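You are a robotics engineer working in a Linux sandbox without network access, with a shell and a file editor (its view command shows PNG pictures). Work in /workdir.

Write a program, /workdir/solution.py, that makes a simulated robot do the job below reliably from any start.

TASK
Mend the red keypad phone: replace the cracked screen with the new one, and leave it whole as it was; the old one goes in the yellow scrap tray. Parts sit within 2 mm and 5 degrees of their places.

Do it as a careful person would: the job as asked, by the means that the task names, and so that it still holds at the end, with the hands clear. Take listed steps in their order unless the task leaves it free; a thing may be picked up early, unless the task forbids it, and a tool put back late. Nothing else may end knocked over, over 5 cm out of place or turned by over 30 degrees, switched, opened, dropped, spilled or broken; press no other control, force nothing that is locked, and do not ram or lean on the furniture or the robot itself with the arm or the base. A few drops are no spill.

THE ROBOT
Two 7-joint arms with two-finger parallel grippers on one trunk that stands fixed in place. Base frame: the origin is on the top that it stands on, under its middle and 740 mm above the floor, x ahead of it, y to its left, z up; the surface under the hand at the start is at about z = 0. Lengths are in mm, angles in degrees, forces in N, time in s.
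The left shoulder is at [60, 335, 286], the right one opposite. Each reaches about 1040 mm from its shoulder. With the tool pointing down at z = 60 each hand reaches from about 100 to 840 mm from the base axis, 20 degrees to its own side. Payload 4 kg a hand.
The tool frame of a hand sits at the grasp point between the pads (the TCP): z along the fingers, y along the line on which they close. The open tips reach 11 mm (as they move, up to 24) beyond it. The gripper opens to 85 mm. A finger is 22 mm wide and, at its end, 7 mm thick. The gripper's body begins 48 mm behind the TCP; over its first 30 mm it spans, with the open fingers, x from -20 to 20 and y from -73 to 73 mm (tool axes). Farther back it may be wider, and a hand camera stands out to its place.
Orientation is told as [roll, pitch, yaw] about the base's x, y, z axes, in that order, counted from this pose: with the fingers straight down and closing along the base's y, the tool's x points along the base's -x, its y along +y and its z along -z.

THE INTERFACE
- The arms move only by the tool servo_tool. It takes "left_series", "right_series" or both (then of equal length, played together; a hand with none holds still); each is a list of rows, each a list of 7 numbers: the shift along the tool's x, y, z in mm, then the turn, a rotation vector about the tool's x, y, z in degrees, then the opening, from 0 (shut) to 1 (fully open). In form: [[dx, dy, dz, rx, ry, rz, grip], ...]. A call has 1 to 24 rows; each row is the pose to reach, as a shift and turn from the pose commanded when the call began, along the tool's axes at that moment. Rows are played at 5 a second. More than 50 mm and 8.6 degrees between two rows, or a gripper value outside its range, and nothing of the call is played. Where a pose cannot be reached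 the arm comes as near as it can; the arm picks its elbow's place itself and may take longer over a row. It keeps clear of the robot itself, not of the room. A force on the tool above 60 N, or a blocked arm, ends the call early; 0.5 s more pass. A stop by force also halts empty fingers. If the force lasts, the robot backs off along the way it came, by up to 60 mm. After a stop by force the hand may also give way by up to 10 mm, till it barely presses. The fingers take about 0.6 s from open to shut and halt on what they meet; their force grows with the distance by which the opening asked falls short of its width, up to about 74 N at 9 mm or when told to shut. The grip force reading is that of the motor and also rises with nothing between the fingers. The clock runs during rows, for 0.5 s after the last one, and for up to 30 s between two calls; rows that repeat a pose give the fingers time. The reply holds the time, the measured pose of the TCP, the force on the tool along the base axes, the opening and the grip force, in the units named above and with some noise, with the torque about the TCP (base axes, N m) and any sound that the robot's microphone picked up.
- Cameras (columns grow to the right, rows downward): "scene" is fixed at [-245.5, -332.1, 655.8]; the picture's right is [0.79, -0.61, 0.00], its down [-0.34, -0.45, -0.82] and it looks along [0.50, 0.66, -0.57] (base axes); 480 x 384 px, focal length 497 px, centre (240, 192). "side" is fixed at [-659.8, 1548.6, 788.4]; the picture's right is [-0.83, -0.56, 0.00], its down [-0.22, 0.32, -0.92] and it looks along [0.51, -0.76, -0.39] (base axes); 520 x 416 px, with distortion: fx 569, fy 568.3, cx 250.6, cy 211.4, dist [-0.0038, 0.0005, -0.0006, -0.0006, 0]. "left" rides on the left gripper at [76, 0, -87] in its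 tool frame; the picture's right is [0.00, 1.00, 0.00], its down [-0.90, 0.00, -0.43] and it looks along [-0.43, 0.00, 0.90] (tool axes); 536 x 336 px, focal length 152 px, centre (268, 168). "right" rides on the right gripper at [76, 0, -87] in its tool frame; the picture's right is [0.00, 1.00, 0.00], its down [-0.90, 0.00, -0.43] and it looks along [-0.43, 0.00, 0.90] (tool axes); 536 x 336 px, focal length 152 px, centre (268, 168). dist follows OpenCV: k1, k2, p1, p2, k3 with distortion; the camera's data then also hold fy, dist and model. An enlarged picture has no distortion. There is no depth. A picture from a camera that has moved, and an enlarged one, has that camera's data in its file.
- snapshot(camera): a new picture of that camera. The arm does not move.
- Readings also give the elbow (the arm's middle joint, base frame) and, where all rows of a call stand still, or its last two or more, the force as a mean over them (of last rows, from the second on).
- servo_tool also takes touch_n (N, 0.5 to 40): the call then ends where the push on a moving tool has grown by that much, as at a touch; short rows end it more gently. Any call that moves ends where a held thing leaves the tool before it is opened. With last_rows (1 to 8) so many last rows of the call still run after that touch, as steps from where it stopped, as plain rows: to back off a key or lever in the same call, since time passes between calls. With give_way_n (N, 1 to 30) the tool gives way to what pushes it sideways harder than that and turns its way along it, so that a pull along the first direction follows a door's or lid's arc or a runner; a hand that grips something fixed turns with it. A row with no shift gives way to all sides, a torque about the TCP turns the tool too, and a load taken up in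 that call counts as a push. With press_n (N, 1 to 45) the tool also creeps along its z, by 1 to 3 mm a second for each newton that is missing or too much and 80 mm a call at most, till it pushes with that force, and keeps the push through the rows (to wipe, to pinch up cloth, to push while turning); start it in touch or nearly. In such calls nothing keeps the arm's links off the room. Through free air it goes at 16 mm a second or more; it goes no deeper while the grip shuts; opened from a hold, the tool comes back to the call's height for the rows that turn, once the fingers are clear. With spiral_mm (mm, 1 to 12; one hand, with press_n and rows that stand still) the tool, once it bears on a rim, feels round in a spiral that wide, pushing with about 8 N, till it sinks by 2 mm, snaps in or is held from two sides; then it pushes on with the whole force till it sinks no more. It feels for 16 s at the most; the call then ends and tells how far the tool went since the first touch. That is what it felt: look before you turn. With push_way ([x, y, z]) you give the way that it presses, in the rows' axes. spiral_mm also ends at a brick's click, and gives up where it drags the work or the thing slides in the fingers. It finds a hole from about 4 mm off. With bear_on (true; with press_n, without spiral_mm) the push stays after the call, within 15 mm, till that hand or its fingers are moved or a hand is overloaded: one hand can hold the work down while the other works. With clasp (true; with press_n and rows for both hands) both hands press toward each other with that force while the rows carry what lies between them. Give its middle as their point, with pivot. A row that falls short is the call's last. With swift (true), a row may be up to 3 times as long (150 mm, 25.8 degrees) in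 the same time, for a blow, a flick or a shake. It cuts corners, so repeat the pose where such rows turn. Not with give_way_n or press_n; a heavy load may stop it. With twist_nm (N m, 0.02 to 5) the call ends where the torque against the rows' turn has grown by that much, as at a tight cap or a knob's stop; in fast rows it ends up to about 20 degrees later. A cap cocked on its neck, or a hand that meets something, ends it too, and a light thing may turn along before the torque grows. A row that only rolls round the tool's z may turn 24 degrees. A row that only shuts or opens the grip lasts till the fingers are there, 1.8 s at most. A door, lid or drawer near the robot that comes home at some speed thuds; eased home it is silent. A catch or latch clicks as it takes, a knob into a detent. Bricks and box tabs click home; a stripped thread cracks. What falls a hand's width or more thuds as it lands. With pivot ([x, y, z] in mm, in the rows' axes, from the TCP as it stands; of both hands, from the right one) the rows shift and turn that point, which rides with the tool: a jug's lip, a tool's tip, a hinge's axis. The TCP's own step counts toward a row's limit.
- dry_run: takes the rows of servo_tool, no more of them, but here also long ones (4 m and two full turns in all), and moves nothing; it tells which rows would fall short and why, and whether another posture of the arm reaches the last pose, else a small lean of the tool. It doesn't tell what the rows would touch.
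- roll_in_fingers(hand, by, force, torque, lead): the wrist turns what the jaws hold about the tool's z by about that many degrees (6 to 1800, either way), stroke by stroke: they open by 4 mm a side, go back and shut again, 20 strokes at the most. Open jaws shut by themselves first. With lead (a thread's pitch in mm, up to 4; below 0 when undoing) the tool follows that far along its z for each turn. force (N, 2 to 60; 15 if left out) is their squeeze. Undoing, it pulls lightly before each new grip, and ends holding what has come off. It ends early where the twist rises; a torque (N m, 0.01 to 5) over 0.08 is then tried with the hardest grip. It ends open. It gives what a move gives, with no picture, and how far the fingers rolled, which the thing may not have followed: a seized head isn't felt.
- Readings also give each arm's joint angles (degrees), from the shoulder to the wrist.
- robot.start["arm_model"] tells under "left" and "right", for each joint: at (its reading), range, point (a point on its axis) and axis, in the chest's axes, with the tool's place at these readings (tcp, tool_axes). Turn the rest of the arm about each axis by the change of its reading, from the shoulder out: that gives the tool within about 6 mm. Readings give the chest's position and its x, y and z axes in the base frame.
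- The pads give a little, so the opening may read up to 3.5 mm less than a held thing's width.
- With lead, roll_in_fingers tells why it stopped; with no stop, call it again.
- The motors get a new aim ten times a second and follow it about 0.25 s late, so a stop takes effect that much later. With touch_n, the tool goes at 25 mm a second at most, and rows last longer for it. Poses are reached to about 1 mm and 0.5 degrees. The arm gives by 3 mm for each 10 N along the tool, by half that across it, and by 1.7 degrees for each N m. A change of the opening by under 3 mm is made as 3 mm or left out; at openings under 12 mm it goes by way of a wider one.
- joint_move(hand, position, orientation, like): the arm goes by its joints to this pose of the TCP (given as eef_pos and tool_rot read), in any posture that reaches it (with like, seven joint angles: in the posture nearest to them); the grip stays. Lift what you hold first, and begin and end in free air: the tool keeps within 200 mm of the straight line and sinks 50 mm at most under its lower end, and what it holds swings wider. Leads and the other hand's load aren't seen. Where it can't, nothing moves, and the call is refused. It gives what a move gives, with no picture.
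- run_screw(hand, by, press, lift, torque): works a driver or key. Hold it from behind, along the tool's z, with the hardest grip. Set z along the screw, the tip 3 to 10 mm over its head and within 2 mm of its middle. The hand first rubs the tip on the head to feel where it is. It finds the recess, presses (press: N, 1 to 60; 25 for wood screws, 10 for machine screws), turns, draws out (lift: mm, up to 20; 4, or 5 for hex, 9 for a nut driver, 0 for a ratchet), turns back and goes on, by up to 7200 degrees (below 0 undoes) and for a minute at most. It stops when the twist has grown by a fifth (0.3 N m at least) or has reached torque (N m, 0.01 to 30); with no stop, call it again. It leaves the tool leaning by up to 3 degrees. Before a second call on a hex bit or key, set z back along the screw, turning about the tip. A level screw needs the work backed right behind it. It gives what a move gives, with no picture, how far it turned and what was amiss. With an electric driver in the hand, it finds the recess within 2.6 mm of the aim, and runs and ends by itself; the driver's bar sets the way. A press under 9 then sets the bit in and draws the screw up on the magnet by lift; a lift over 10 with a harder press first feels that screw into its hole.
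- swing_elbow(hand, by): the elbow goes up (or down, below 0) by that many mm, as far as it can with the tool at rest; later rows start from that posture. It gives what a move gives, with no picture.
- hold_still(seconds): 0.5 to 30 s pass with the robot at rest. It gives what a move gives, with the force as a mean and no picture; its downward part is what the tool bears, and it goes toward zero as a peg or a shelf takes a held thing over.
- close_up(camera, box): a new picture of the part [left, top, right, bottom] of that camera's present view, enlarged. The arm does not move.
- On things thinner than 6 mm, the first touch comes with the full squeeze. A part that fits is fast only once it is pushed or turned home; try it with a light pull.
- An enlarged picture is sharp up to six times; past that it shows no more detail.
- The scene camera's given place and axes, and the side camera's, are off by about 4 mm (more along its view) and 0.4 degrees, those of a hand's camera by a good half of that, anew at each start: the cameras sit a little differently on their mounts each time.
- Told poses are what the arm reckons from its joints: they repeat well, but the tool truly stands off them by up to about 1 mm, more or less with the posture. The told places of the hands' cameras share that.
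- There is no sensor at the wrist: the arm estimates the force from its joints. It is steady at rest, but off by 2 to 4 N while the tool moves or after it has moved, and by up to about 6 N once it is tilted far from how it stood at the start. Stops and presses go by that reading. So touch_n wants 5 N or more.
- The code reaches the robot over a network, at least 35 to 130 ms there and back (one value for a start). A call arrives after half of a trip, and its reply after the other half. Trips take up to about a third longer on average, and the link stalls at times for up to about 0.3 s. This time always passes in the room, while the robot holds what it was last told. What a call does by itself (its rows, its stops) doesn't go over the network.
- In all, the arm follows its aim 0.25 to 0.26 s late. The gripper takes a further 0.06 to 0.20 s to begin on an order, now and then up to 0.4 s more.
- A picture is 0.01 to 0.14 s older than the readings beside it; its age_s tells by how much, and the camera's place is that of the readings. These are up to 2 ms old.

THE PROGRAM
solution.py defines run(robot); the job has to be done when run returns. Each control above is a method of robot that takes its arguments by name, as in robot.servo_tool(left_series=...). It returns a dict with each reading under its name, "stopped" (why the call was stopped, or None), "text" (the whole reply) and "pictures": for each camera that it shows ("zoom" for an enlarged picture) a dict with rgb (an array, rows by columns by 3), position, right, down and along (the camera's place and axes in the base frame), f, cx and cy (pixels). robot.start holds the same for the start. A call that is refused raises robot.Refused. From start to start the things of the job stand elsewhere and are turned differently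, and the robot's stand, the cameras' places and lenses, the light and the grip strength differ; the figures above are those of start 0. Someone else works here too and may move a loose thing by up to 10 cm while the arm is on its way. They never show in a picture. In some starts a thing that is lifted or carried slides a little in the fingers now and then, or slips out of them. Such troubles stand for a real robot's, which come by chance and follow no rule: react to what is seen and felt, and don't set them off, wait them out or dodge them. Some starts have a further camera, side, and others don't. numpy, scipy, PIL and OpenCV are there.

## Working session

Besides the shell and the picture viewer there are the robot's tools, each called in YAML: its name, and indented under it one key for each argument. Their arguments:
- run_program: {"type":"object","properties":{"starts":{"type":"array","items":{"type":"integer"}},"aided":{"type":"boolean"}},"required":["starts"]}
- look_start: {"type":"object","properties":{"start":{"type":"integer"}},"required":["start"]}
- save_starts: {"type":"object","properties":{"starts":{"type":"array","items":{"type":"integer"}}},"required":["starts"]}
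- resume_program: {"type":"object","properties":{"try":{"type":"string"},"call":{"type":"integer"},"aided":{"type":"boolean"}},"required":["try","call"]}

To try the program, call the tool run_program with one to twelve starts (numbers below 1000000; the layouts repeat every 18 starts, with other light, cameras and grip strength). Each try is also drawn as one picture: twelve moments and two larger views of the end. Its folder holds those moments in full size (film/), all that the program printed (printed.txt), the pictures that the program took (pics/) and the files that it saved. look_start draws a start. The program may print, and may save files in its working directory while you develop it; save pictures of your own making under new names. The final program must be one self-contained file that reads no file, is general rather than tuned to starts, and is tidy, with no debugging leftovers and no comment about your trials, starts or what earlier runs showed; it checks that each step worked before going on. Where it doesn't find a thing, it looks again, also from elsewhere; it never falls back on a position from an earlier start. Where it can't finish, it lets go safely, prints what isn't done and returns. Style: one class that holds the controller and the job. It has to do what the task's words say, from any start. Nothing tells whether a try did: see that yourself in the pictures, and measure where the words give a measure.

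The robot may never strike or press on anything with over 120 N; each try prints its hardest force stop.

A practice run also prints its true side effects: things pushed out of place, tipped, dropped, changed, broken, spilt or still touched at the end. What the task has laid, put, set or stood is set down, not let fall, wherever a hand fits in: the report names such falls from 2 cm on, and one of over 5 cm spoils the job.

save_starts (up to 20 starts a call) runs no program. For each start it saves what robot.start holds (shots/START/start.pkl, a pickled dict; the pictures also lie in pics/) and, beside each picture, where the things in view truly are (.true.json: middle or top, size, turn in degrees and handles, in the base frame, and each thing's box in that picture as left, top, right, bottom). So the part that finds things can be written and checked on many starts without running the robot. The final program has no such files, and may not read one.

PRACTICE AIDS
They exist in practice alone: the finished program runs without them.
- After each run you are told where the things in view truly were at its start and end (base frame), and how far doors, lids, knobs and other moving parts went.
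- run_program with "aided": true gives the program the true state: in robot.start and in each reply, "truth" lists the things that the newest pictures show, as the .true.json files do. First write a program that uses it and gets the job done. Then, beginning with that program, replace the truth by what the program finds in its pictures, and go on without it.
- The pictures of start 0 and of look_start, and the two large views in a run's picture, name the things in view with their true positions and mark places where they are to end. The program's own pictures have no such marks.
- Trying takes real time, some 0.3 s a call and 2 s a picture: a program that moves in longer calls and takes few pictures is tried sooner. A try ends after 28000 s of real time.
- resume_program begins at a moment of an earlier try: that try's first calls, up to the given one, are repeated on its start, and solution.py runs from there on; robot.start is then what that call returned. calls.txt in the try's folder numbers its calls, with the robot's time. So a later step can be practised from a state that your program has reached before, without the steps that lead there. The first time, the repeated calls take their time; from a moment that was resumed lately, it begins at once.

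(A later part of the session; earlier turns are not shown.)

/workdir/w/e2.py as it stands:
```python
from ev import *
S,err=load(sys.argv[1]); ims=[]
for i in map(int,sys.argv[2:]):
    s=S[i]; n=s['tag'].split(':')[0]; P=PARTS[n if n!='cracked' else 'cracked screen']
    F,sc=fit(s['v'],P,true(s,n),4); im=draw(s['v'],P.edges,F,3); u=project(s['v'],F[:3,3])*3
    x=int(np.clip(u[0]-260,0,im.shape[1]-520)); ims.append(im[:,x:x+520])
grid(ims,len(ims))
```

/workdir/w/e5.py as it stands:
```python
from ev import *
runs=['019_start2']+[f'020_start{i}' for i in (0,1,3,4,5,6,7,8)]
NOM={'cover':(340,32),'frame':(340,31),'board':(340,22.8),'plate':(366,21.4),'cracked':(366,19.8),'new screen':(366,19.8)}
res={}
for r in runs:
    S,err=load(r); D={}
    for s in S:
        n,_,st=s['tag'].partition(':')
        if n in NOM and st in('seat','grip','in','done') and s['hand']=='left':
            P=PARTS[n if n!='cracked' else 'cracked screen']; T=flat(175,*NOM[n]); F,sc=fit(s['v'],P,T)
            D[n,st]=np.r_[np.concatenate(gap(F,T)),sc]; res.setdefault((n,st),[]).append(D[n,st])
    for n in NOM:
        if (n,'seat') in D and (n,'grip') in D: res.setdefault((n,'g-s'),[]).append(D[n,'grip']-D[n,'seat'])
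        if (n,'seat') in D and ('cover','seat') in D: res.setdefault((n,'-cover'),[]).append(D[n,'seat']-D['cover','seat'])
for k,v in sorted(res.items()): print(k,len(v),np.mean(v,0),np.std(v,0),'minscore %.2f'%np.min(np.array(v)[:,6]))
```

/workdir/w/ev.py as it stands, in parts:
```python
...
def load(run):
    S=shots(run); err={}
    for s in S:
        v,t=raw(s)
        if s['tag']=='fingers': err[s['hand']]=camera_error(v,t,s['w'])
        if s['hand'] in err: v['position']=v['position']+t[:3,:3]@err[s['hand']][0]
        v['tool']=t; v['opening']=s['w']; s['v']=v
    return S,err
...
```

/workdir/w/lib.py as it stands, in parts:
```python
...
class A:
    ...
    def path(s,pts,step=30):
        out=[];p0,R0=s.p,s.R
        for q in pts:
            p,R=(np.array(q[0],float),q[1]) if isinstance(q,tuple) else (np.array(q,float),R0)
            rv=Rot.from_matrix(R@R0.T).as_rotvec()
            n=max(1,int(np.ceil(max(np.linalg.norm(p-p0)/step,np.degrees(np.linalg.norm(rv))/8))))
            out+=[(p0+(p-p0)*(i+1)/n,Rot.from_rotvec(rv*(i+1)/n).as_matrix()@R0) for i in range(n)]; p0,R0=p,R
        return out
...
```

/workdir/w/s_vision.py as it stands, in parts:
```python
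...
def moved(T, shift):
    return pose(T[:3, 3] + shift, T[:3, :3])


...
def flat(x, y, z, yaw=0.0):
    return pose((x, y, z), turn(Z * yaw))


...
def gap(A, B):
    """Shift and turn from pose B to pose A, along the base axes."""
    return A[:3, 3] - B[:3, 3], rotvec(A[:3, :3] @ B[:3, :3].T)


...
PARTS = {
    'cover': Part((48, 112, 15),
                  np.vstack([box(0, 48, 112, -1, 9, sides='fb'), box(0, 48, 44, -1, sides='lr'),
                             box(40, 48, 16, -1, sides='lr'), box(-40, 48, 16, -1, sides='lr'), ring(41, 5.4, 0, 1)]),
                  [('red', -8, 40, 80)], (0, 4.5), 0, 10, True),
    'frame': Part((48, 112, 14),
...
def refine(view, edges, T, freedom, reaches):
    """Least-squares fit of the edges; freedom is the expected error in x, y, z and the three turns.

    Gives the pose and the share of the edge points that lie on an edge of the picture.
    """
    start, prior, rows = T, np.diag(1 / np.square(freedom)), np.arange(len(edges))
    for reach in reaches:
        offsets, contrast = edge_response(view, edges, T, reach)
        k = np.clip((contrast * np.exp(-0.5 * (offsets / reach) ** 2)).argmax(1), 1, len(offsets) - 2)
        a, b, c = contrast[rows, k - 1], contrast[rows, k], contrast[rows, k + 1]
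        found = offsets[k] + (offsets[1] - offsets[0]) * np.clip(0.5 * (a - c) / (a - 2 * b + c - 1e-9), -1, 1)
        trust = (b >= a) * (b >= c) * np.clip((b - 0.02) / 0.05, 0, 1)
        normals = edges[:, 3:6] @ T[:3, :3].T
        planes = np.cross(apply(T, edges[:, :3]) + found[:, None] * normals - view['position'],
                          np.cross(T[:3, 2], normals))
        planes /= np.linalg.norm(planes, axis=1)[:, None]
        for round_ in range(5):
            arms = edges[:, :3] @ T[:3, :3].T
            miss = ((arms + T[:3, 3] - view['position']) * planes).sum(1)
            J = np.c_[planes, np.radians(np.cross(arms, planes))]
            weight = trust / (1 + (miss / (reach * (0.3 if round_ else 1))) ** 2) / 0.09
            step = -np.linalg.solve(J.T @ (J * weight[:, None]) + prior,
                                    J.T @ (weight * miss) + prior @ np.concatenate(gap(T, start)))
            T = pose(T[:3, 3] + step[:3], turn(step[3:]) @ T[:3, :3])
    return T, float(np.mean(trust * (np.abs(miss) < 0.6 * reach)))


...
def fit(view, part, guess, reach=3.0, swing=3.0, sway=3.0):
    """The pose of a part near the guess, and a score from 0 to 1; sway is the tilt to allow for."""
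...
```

```bash
cd /workdir; sed -n '122,175p' runs/017_start2/solution.py | cut -c1-230; cut -c1-170 runs/017_start2/printed.txt | head -50; sed -n 1,12p runs/020_start3/calls.txt | cut -c1-200
```

```text
def run(robot):
    c=C(robot); L=A(c,'left'); R=lean(90,-50)
    def land(p,tol=.25): 
        L.move((p+Z*10,R)); L.move(p+Z*3,step=8); L.move(p); L.settle(p,R,tol,6)
    def tap(P,w=20):
        q=tcp_for(P,R,w); L.move((q+Z*4,R),w=w); L.touch(-Z*8,step=1.5); z=L.pos[2]-q[2]+P[2]; L.move(q+Z*6); return round(z,2)
    def press(P,w=20,f=40):
        q=tcp_for(P,R,w); L.move((q+Z*4,R),w=w); L.touch(-Z*8,step=1.5); F0=L.F
        for i in range(14):
            L.move(L.p-Z*1.,free=False); print('    z %.2f'%(L.pos[2]-q[2]+P[2]),L.F-F0,[l for l in c.last['text'].split('\n') if 'heard' in l])
            if (L.F-F0)[2]>f: break
        L.move(q+Z*8)
    g=np.array([250.3,513.2,35.5]); s=np.array([175.1,377.0,41.0])
    L.move([175,513,80],[250,513,70],w=44); land(g); L.say('at'); off=L.pos-g; L.grip(23); L.say('grip')
    L.move(L.p+Z*25,[175,513,62],s+Z*20)
    for d in ((0,0),(0,.7),(0,1.4),(0,2.1),(0,-.7),(0,-1.4),(0,-2.1),(.7,0),(1.4,0),(2.1,0),(-.7,0),(-1.4,0),(-2.1,0)):
        p=s+off+[d[0],d[1],0]
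        L.move((p+Z*8,R)); L.move(p+Z*5); L.settle(p+Z*5,R,.25); a=L.pos-s-off; F0=L.F
        L.touch(-Z*8,step=1.5); print(d,'above',a,'touch',L.pos-s-off,L.F-F0,L.w)
    L.move((s+off+Z*8,R)); L.settle(s+off+Z*5,R,.25); L.touch(-Z*8,step=1.5); L.grip(42); L.move(L.p+Z*10); print('plate top',tap([175,366,21.4]))
    c.zoom_at('left',[175,366,21],50); tr(c,'backing','cracked')
    def put(name,g,s,w,top):
        g=np.array(g); s=np.array(s)
        L.move([175,400,80],[175,g[1],80],[g[0],g[1],75],w=w+8); land(g); off=L.pos-g; L.grip(w-11); L.say(name+' grip')
        L.move(L.p+Z*30,[175,g[1],72],[s[0],s[1],72])
        for d in ((0,0),(0,1),(0,2),(0,-1),(0,-2),(1,0),(2,0),(-1,0),(-2,0),(0,0)):
            p=s+off+[d[0],d[1],0]
            L.move((p+Z*13,R)); L.move(p+Z*10); L.settle(p+Z*10,R,.25); a=L.pos-s-off; F0=L.F
            L.touch(-Z*13,step=1.5); print(d,'above',a,'touch',L.pos-s-off,L.F-F0,L.w,[l for l in c.last['text'].split('\n') if 'heard' in l])
        L.grip(w+8); L.move(L.p+Z*15); c.zoom_at('left',[175,340,25],90); tr(c,name)
        press(top); c.zoom_at('left',[175,340,25],90); tr(c,name)
    put('board',[189.8,558.2,32.2],[175.2,350.6,42.8],39,[175,345,22.8])
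    put('frame',[124.5,543.2,36.0],[175.2,344.8,41.4],48,[175,340,31])
    put('cover',[55.6,551.0,43.6],[175.3,349.5,49.2],48,[175,340,32])
at t 124.5 p [250.3, 513.2, 35.7] r [0.0, 50.0, 89.9] F [-0.3, 1.7, 0.1] T [-0.34, -0.02, 0.01] w 44.8 0.0  []
grip t 125.6 p [250.2, 513.3, 35.7] r [0.0, 50.0, 90.0] F [-0.3, 2.0, 0.1] T [-0.37, -0.01, 0.01] w 34.0 73.9  []
(0, 0) above [0.1 0.1 5. ] touch [ 0.3 -0.1 -0.2] [1.4 2.7 3.4] 34.0
(0, 0.7) above [-0.2  0.7  5.2] touch [-0.1  0.2 -0.2] [-2.1  1.4  0.5] 34.0
(0, 1.4) above [0.1 1.6 5. ] touch [0.4 1.8 4.9] [ 0.3 -0.3  0.9] 34.0
(0, 2.1) above [0.  1.9 5. ] touch [0.1 2.  4.7] [-0.5 -0.3  0. ] 34.0
(0, -0.7) above [-0.1 -0.8  4.7] touch [-0.1 -0.7  4. ] [ 0.2 -1.3  1.2] 34.0
(0, -1.4) above [ 0.  -1.3  5. ] touch [-0.2 -0.2  0. ] [ 1.8 -1.2  1.1] 34.0
(0, -2.1) above [ 0.2 -2.   5. ] touch [ 0.4 -2.   4.7] [ 0.2  0.  -1.2] 34.0
(0.7, 0) above [0.7 0.1 5. ] touch [0.6 0.1 4.5] [-0.4 -0.1  0.8] 34.0
(1.4, 0) above [ 0.9 -0.1  4.7] touch [ 0.9 -0.1  4.3] [ 0.3 -1.4 -0.5] 34.0
(2.1, 0) above [2.3 0.2 5.2] touch [2.5 0.3 5. ] [-0.4  0.   1. ] 34.0
(-0.7, 0) above [-0.8  0.1  5.1] touch [-0.3  0.2  3.5] [ 1.5 -0.9 -1.7] 34.0
(-1.4, 0) above [-1.4 -0.3  5.1] touch [-0.9 -0.1  4.4] [-0.1 -0.5  1. ] 34.0
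(-2.1, 0) above [-2.3  0.2  5. ] touch [-2.2  0.2  4.7] [ 0.5 -0.8  0.9] 34.0
plate top 21.14
     backing plate [175.0, 366.0, 21.0] -90.0 0 [20.0, 21.0]
     cracked screen [175.0, 366.0, 18.0] -90.0 0 [16.0, 20.0]
board grip t 215.4 p [190.1, 558.3, 32.4] r [-0.6, 50.1, 89.7] F [-0.5, 1.6, 2.6] T [-0.04, -0.23, -0.01] w 38.9 71.9  []
(0, 0) above [ 0.1  0.2 10.2] touch [0.3 0.2 1.6] [-0.3 -1.6  1.6] 38.9 []
(0, 1) above [-0.3  1.1 10.1] touch [0.  0.4 1.5] [-1.  -0.2  1.5] 38.9 []
(0, 2) above [ 0.   2.2 10.2] touch [0.4 0.5 3. ] [-2.  -1.2 -1.5] 38.9 []
(0, -1) above [ 0.1 -0.8  9.9] touch [-0.1 -0.3  1.7] [-0.1 -1.   1.9] 38.9 []
(0, -2) above [-0.1 -2.  10.1] touch [ 0.1 -2.5  2. ] [ 0.5 -0.2  3.3] 38.9 []
(1, 0) above [ 0.6 -0.2  9.7] touch [ 0.3 -0.1  1.4] [-2.3  0.5 -0.1] 38.9 []
(2, 0) above [ 1.9 -0.1 10. ] touch [2.5 0.  1.8] [0.7 1.2 0.4] 38.9 []
(-1, 0) above [-1.  -0.2  9.8] touch [-0.6 -0.4  1.5] [-1.7 -1.6  2.1] 38.9 []
(-2, 0) above [-2.2  0.2  9.8] touch [-2.6  0.   1.8] [0.6 1.4 0. ] 38.9 []
(0, 0) above [ 0.1 -0.3 10.1] touch [-0.2 -0.5  1.7] [2.5 0.7 0.6] 38.9 []
     keypad board [175.0, 340.0, 24.0] -91.0 0 [23.0, 26.0]
    z 23.94 [ 0.  -0.3  1.6] []
    z 23.74 [-0.3  0.1  4.5] []
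    z 23.54 [-0.7  0.6  7.8] []
    z 23.74 [0.5 0.3 9.9] []
    z 23.54 [-1.1  1.6 13.5] []
    z 23.54 [-0.9  1.6 13.5] []
    z 23.44 [ 0.1  1.1 15.9] []
    z 23.24 [-1.6  2.4 19.3] []
    z 22.14 [ 0.7  2.4 21.3] ['heard: snap']
    z 22.14 [-1.5  2.8 23.6] []
    z 22.14 [-1.6  3.4 26.6] []
    z 22.04 [-1.8  3.8 29.5] []
    z 21.94 [-1.8  4.3 32.4] []
    z 21.94 [-1.9  5.  35.4] []
     keypad board [175.0, 340.0, 23.0] -90.0 0 [22.0, 24.0]
frame grip t 315.2 p [124.5, 543.5, 36.1] r [-0.3, 50.4, 89.9] F [-1.8, 2.7, 1.5] T [-0.34, -0.34, 0.1] w 48.1 68.6  []
(0, 0) above [ 0.   0.2 10. ] touch [0.1 0.1 1.7] [1.2 2.1 1.1] 48.1 []
(0, 1) above [0.2 1.1 9.9] touch [-0.1  0.6  1.3] [1.2 0.  2. ] 48.1 []
(0, 2) above [0.2 2.  9.8] touch [-0.2  1.2  1.5] [-0.3 -0.6  1.2] 48.1 []
(0, -1) above [ 0.  -0.8  9.9] touch [-0.5  0.   1.5] [0.3 0.3 2.2] 48.1 []
1 1.2 s servo_tool
2 1.4 s close_up
3 2.6 s servo_tool
4 2.8 s close_up
5 7.2 s servo_tool
6 7.3 s snapshot
7 7.5 s close_up
8 9.3 s servo_tool
9 9.5 s snapshot
10 9.7 s close_up
11 11.1 s servo_tool
12 11.2 s snapshot
```

```bash
cd /workdir/w; python3 - <<'E'
s=open('s_vision.py').read()
old=s[s.index("        k = np.clip((contrast * np.exp"):s.index("        normals = edges[:, 3:6] @ T[:3, :3].T\n        planes")]
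new='''        before, inner, after = contrast[:, :-2], contrast[:, 1:-1], contrast[:, 2:]
        peaks = inner * (inner >= before) * (inner > after)
        k = (peaks * np.exp(-0.5 * (offsets[1:-1] / reach) ** 2)).argmax(1)
        a, b, c = before[rows, k], inner[rows, k], after[rows, k]
        found = offsets[k + 1] + (offsets[1] - offsets[0]) * np.clip(0.5 * (a - c) / (a - 2 * b + c - 1e-9), -1, 1)
        trust = np.clip((peaks[rows, k] - 0.03) / 0.08, 0, 1)
'''
s=s.replace(old,new)
open('s_vision.py','w').write(s)
E
python3 e5.py; python3 - <<'E'
import sys; sys.path.insert(0,'/workdir/w')
from ev import *
T={'019_start2':[(.78,-.23,-4.07),(.76,1.28,2.13)],'020_start0':[(-.18,.87,.14),(1.28,-4.45,-.83)],'020_start1':[(2.34,-2.26,-.65),(-.03,-.53,4.84)],'020_start3':[(-1.93,.79,-.09),(3.61,.54,1.83)],'020_start4':[(-1.49,2.45,-2.19),(-3.14,-1.1,3.99)],'020_start5':[(-1.53,-.59,2.31),(-2,1.62,1.53)],'020_start6':[(1.78,.43,.91),(-.18,-1.23,.05)],'020_start7':[(-1.08,.06,.59),(-.39,-1.2,-1.46)],'020_start8':[(-1.94,1,3.74),(-2.81,.64,1.29)]}
D=[]
for r,t in T.items():
    S,err=load(r); D.append(np.r_[err['left'][0]-t[0],err['left'][1],err['right'][0]-t[1],err['right'][1]])
print(np.array(D)); print(np.mean(D,0),np.std(D,0))
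E
```

```text
('board', '-cover') 9 [-0.06  0.05 -0.32 -0.38  0.04  0.01  0.01] [0.14 0.12 0.18 0.33 0.52 0.05 0.02] minscore -0.02
('board', 'done') 3 [ 0.19 -0.99 -0.72 -0.38 -0.92 -0.21  0.99] [0.32 0.55 0.95 0.17 0.24 0.22 0.  ] minscore 0.99
('board', 'g-s') 9 [ 0.04  0.11 -0.02  0.14 -0.3  -0.04 -0.06] [0.18 0.16 0.16 0.34 0.57 0.05 0.08] minscore -0.22
('board', 'grip') 9 [ 0.09 -0.44 -0.82 -0.38 -0.67 -0.07  0.92] [0.33 0.41 0.6  0.46 0.42 0.17 0.09] minscore 0.75
('board', 'in') 3 [ 0.19 -0.95  0.44  0.46 -0.53 -0.33  0.9 ] [0.23 0.5  0.79 0.21 0.38 0.36 0.06] minscore 0.82
('board', 'seat') 9 [ 0.05 -0.55 -0.8  -0.52 -0.38 -0.03  0.99] [0.37 0.4  0.59 0.3  0.32 0.15 0.01] minscore 0.97
('cover', '-cover') 9 [0. 0. 0. 0. 0. 0. 0.] [0. 0. 0. 0. 0. 0. 0.] minscore 0.00
('cover', 'done') 3 [ 0.28 -1.02 -0.34 -0.35 -0.35  0.76  0.99] [0.11 0.52 0.58 0.09 0.21 0.38 0.01] minscore 0.97
('cover', 'g-s') 9 [-0.04  0.01 -0.53 -0.55  0.01  0.   -0.03] [0.1  0.12 0.32 0.17 0.42 0.07 0.02] minscore -0.06
('cover', 'grip') 9 [ 0.07 -0.6  -1.02 -0.69 -0.4  -0.03  0.95] [0.25 0.37 0.54 0.23 0.27 0.18 0.02] minscore 0.91
('cover', 'in') 3 [ 0.35 -0.94 -0.25 -0.67 -0.65  0.95  0.96] [0.18 0.42 0.13 0.2  0.22 0.66 0.02] minscore 0.94
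('cover', 'seat') 9 [ 0.11 -0.6  -0.48 -0.14 -0.41 -0.03  0.98] [0.25 0.37 0.47 0.21 0.35 0.18 0.03] minscore 0.92
('cracked', '-cover') 9 [-0.03  0.46  0.89  1.55 -0.86  0.17 -0.04] [0.21 0.24 0.33 0.49 0.54 0.07 0.03] minscore -0.09
('cracked', 'g-s') 9 [-0.1  -0.15 -0.75 -1.56  1.15 -0.29  0.02] [0.3  0.25 0.63 1.41 0.85 0.23 0.04] minscore -0.04
('cracked', 'grip') 9 [-0.02 -0.3  -0.35 -0.16 -0.12 -0.16  0.95] [0.32 0.35 0.76 1.17 0.76 0.23 0.03] minscore 0.90
('cracked', 'seat') 9 [ 0.09 -0.15  0.41  1.41 -1.27  0.14  0.94] [0.31 0.44 0.47 0.48 0.41 0.18 0.01] minscore 0.91
('frame', '-cover') 9 [-0.05  0.08 -0.39 -0.13  0.42 -0.01 -0.01] [0.12 0.18 0.24 0.1  0.38 0.06 0.02] minscore -0.03
('frame', 'done') 3 [ 0.38 -0.8   0.06  0.15  1.14  0.96  0.92] [0.44 0.33 0.65 0.02 0.18 0.62 0.01] minscore 0.91
('frame', 'g-s') 9 [ 0.01  0.02 -0.12 -0.17 -0.08 -0.05 -0.03] [0.13 0.17 0.21 0.28 0.23 0.08 0.03] minscore -0.09
('frame', 'grip') 9 [ 0.08 -0.51 -1.   -0.44 -0.07 -0.09  0.94] [0.36 0.28 0.49 0.32 0.14 0.17 0.04] minscore 0.88
('frame', 'in') 3 [-0.18 -1.23  0.65 -0.23 -0.12  1.05  0.91] [0.35 0.39 0.74 0.35 0.44 0.67 0.02] minscore 0.89
('frame', 'seat') 9 [ 0.06 -0.53 -0.87 -0.27  0.01 -0.05  0.97] [0.3  0.39 0.55 0.24 0.16 0.17 0.02] minscore 0.91
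('new screen', 'done') 6 [ 0.17 -0.77 -1.23  0.44 -0.49 -0.11  1.  ] [0.34 0.55 0.49 0.23 0.25 0.23 0.01] minscore 0.98
('new screen', 'in') 15 [ 0.4  -0.97  0.8  -1.27 -0.27  0.31  0.96] [0.62 0.55 1.97 1.83 0.35 0.42 0.04] minscore 0.85
('plate', '-cover') 9 [-0.15  0.19  0.1   1.38 -0.17  0.14 -0.03] [0.11 0.18 0.29 0.25 0.41 0.07 0.03] minscore -0.09
('plate', 'done') 3 [ 0.26 -0.57  0.08  1.46 -0.99 -0.14  0.97] [0.24 0.42 0.31 0.54 0.11 0.5  0.02] minscore 0.95
('plate', 'g-s') 9 [-0.1  -0.21 -0.03 -0.78  0.16 -0.01  0.  ] [0.39 0.43 0.37 0.27 0.49 0.14 0.05] minscore -0.10
('plate', 'grip') 9 [-0.14 -0.62 -0.41  0.46 -0.42  0.09  0.95] [0.23 0.63 0.61 0.33 0.45 0.22 0.04] minscore 0.86
('plate', 'in') 3 [ 0.07 -0.72 -0.87  0.46 -0.64 -0.3   0.94] [0.39 0.34 0.81 0.34 0.18 0.53 0.04] minscore 0.89
('plate', 'seat') 9 [-0.04 -0.42 -0.39  1.24 -0.58  0.1   0.95] [0.34 0.48 0.47 0.17 0.25 0.18 0.02] minscore 0.91
[[-0.64 -0.07  1.28  0.83 -0.27  0.77 -1.19  0.7 ]
 [-0.35  0.12  0.36  0.81 -0.46  0.78  0.01  0.84]
 [-0.05  0.55  1.26  0.77 -0.16 -1.39 -0.12  0.67]
 [ 0.97 -0.14  0.6   0.73 -1.01 -0.36 -0.8   0.83]
 [ 0.41  0.21  0.18  0.59  0.64  2.04  0.04  0.91]
 [-0.31 -0.    0.81  0.81  0.5  -0.99 -0.93  0.66]
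 [ 0.   -0.26 -0.    0.66 -0.23  0.92 -1.4   0.73]
 [-0.34  0.73  0.38  0.84 -0.85  0.19 -0.41  0.93]
 [-0.1   0.15  0.68  0.9   1.22 -0.27  0.36  0.73]]
[-0.05  0.14  0.62  0.77 -0.07  0.19 -0.49  0.78] [0.45 0.3  0.42 0.09 0.69 1.   0.58 0.09]
```

```bash
cd /workdir/w; cat > e7.py <<'E'
from ev import *
runs=['019_start2']+[f'020_start{i}' for i in (0,1,3,4,5,6,7,8)]
NOM={'cover':(340,32),'frame':(340,31),'board':(340,22.8),'plate':(366,21.4),'cracked':(366,19.8),'new screen':(366,19.8)}
res={}
for r in runs:
    S,err=load(r); ref=None
    for s in S:
        n,_,st=s['tag'].partition(':')
        if n in NOM and st in('seat','grip','done') and s['hand']=='left':
            P=PARTS[n if n!='cracked' else 'cracked screen']; T=flat(175,*NOM[n])
            if ref is None:
                F,sc=fit(s['v'],P,T); dz=F[2,3]-32-.2
            T=moved(T,Z*dz); F,sc=fit(s['v'],P,T,sway=.01)
            d=np.r_[gap(F,T)[0][:2],gap(F,T)[1][2]]
            if ref is None: ref=d
            res.setdefault((n,st),[]).append(np.r_[d-ref,sc])
for k,v in sorted(res.items()): print(k,len(v),np.mean(v,0),np.std(v,0),'minscore %.2f'%np.min(np.array(v)[:,3]))
E
python3 e7.py; python3 e2.py 020_start3 22 28 48
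```

```text
('board', 'done') 3 [-0.05 -0.11 -0.09  0.99] [0.14 0.11 0.09 0.  ] minscore 0.99
('board', 'grip') 9 [-0.07  0.27 -0.    0.9 ] [0.15 0.15 0.08 0.07] minscore 0.75
('board', 'seat') 9 [-0.1   0.12  0.03  0.98] [0.14 0.17 0.05 0.02] minscore 0.93
('cover', 'done') 3 [ 0.06 -0.42  0.84  0.94] [0.2  0.39 0.19 0.08] minscore 0.83
('cover', 'grip') 9 [-0.07 -0.06 -0.03  0.94] [0.1  0.15 0.08 0.05] minscore 0.86
('cover', 'seat') 9 [0.   0.   0.   0.98] [0.   0.   0.   0.03] minscore 0.92
('cracked', 'grip') 9 [-0.16  0.32 -0.16  0.96] [0.18 0.05 0.11 0.02] minscore 0.94
('cracked', 'seat') 9 [-0.01  0.4  -0.05  0.96] [0.22 0.27 0.07 0.03] minscore 0.89
('frame', 'done') 3 [0.04 0.04 1.05 0.81] [0.26 0.24 0.42 0.13] minscore 0.63
('frame', 'grip') 9 [-0.08  0.23 -0.04  0.94] [0.14 0.19 0.06 0.04] minscore 0.87
('frame', 'seat') 9 [-0.09  0.21 -0.    0.96] [0.11 0.18 0.05 0.02] minscore 0.90
('new screen', 'done') 6 [ 0.03  0.16 -0.01  0.99] [0.17 0.26 0.16 0.01] minscore 0.98
('plate', 'done') 3 [-0.    0.25 -0.17  0.94] [0.11 0.24 0.39 0.05] minscore 0.88
('plate', 'grip') 9 [-0.28  0.05  0.08  0.94] [0.35 0.44 0.12 0.04] minscore 0.86
('plate', 'seat') 9 [-0.17  0.3   0.09  0.95] [0.11 0.15 0.08 0.02] minscore 0.91
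```

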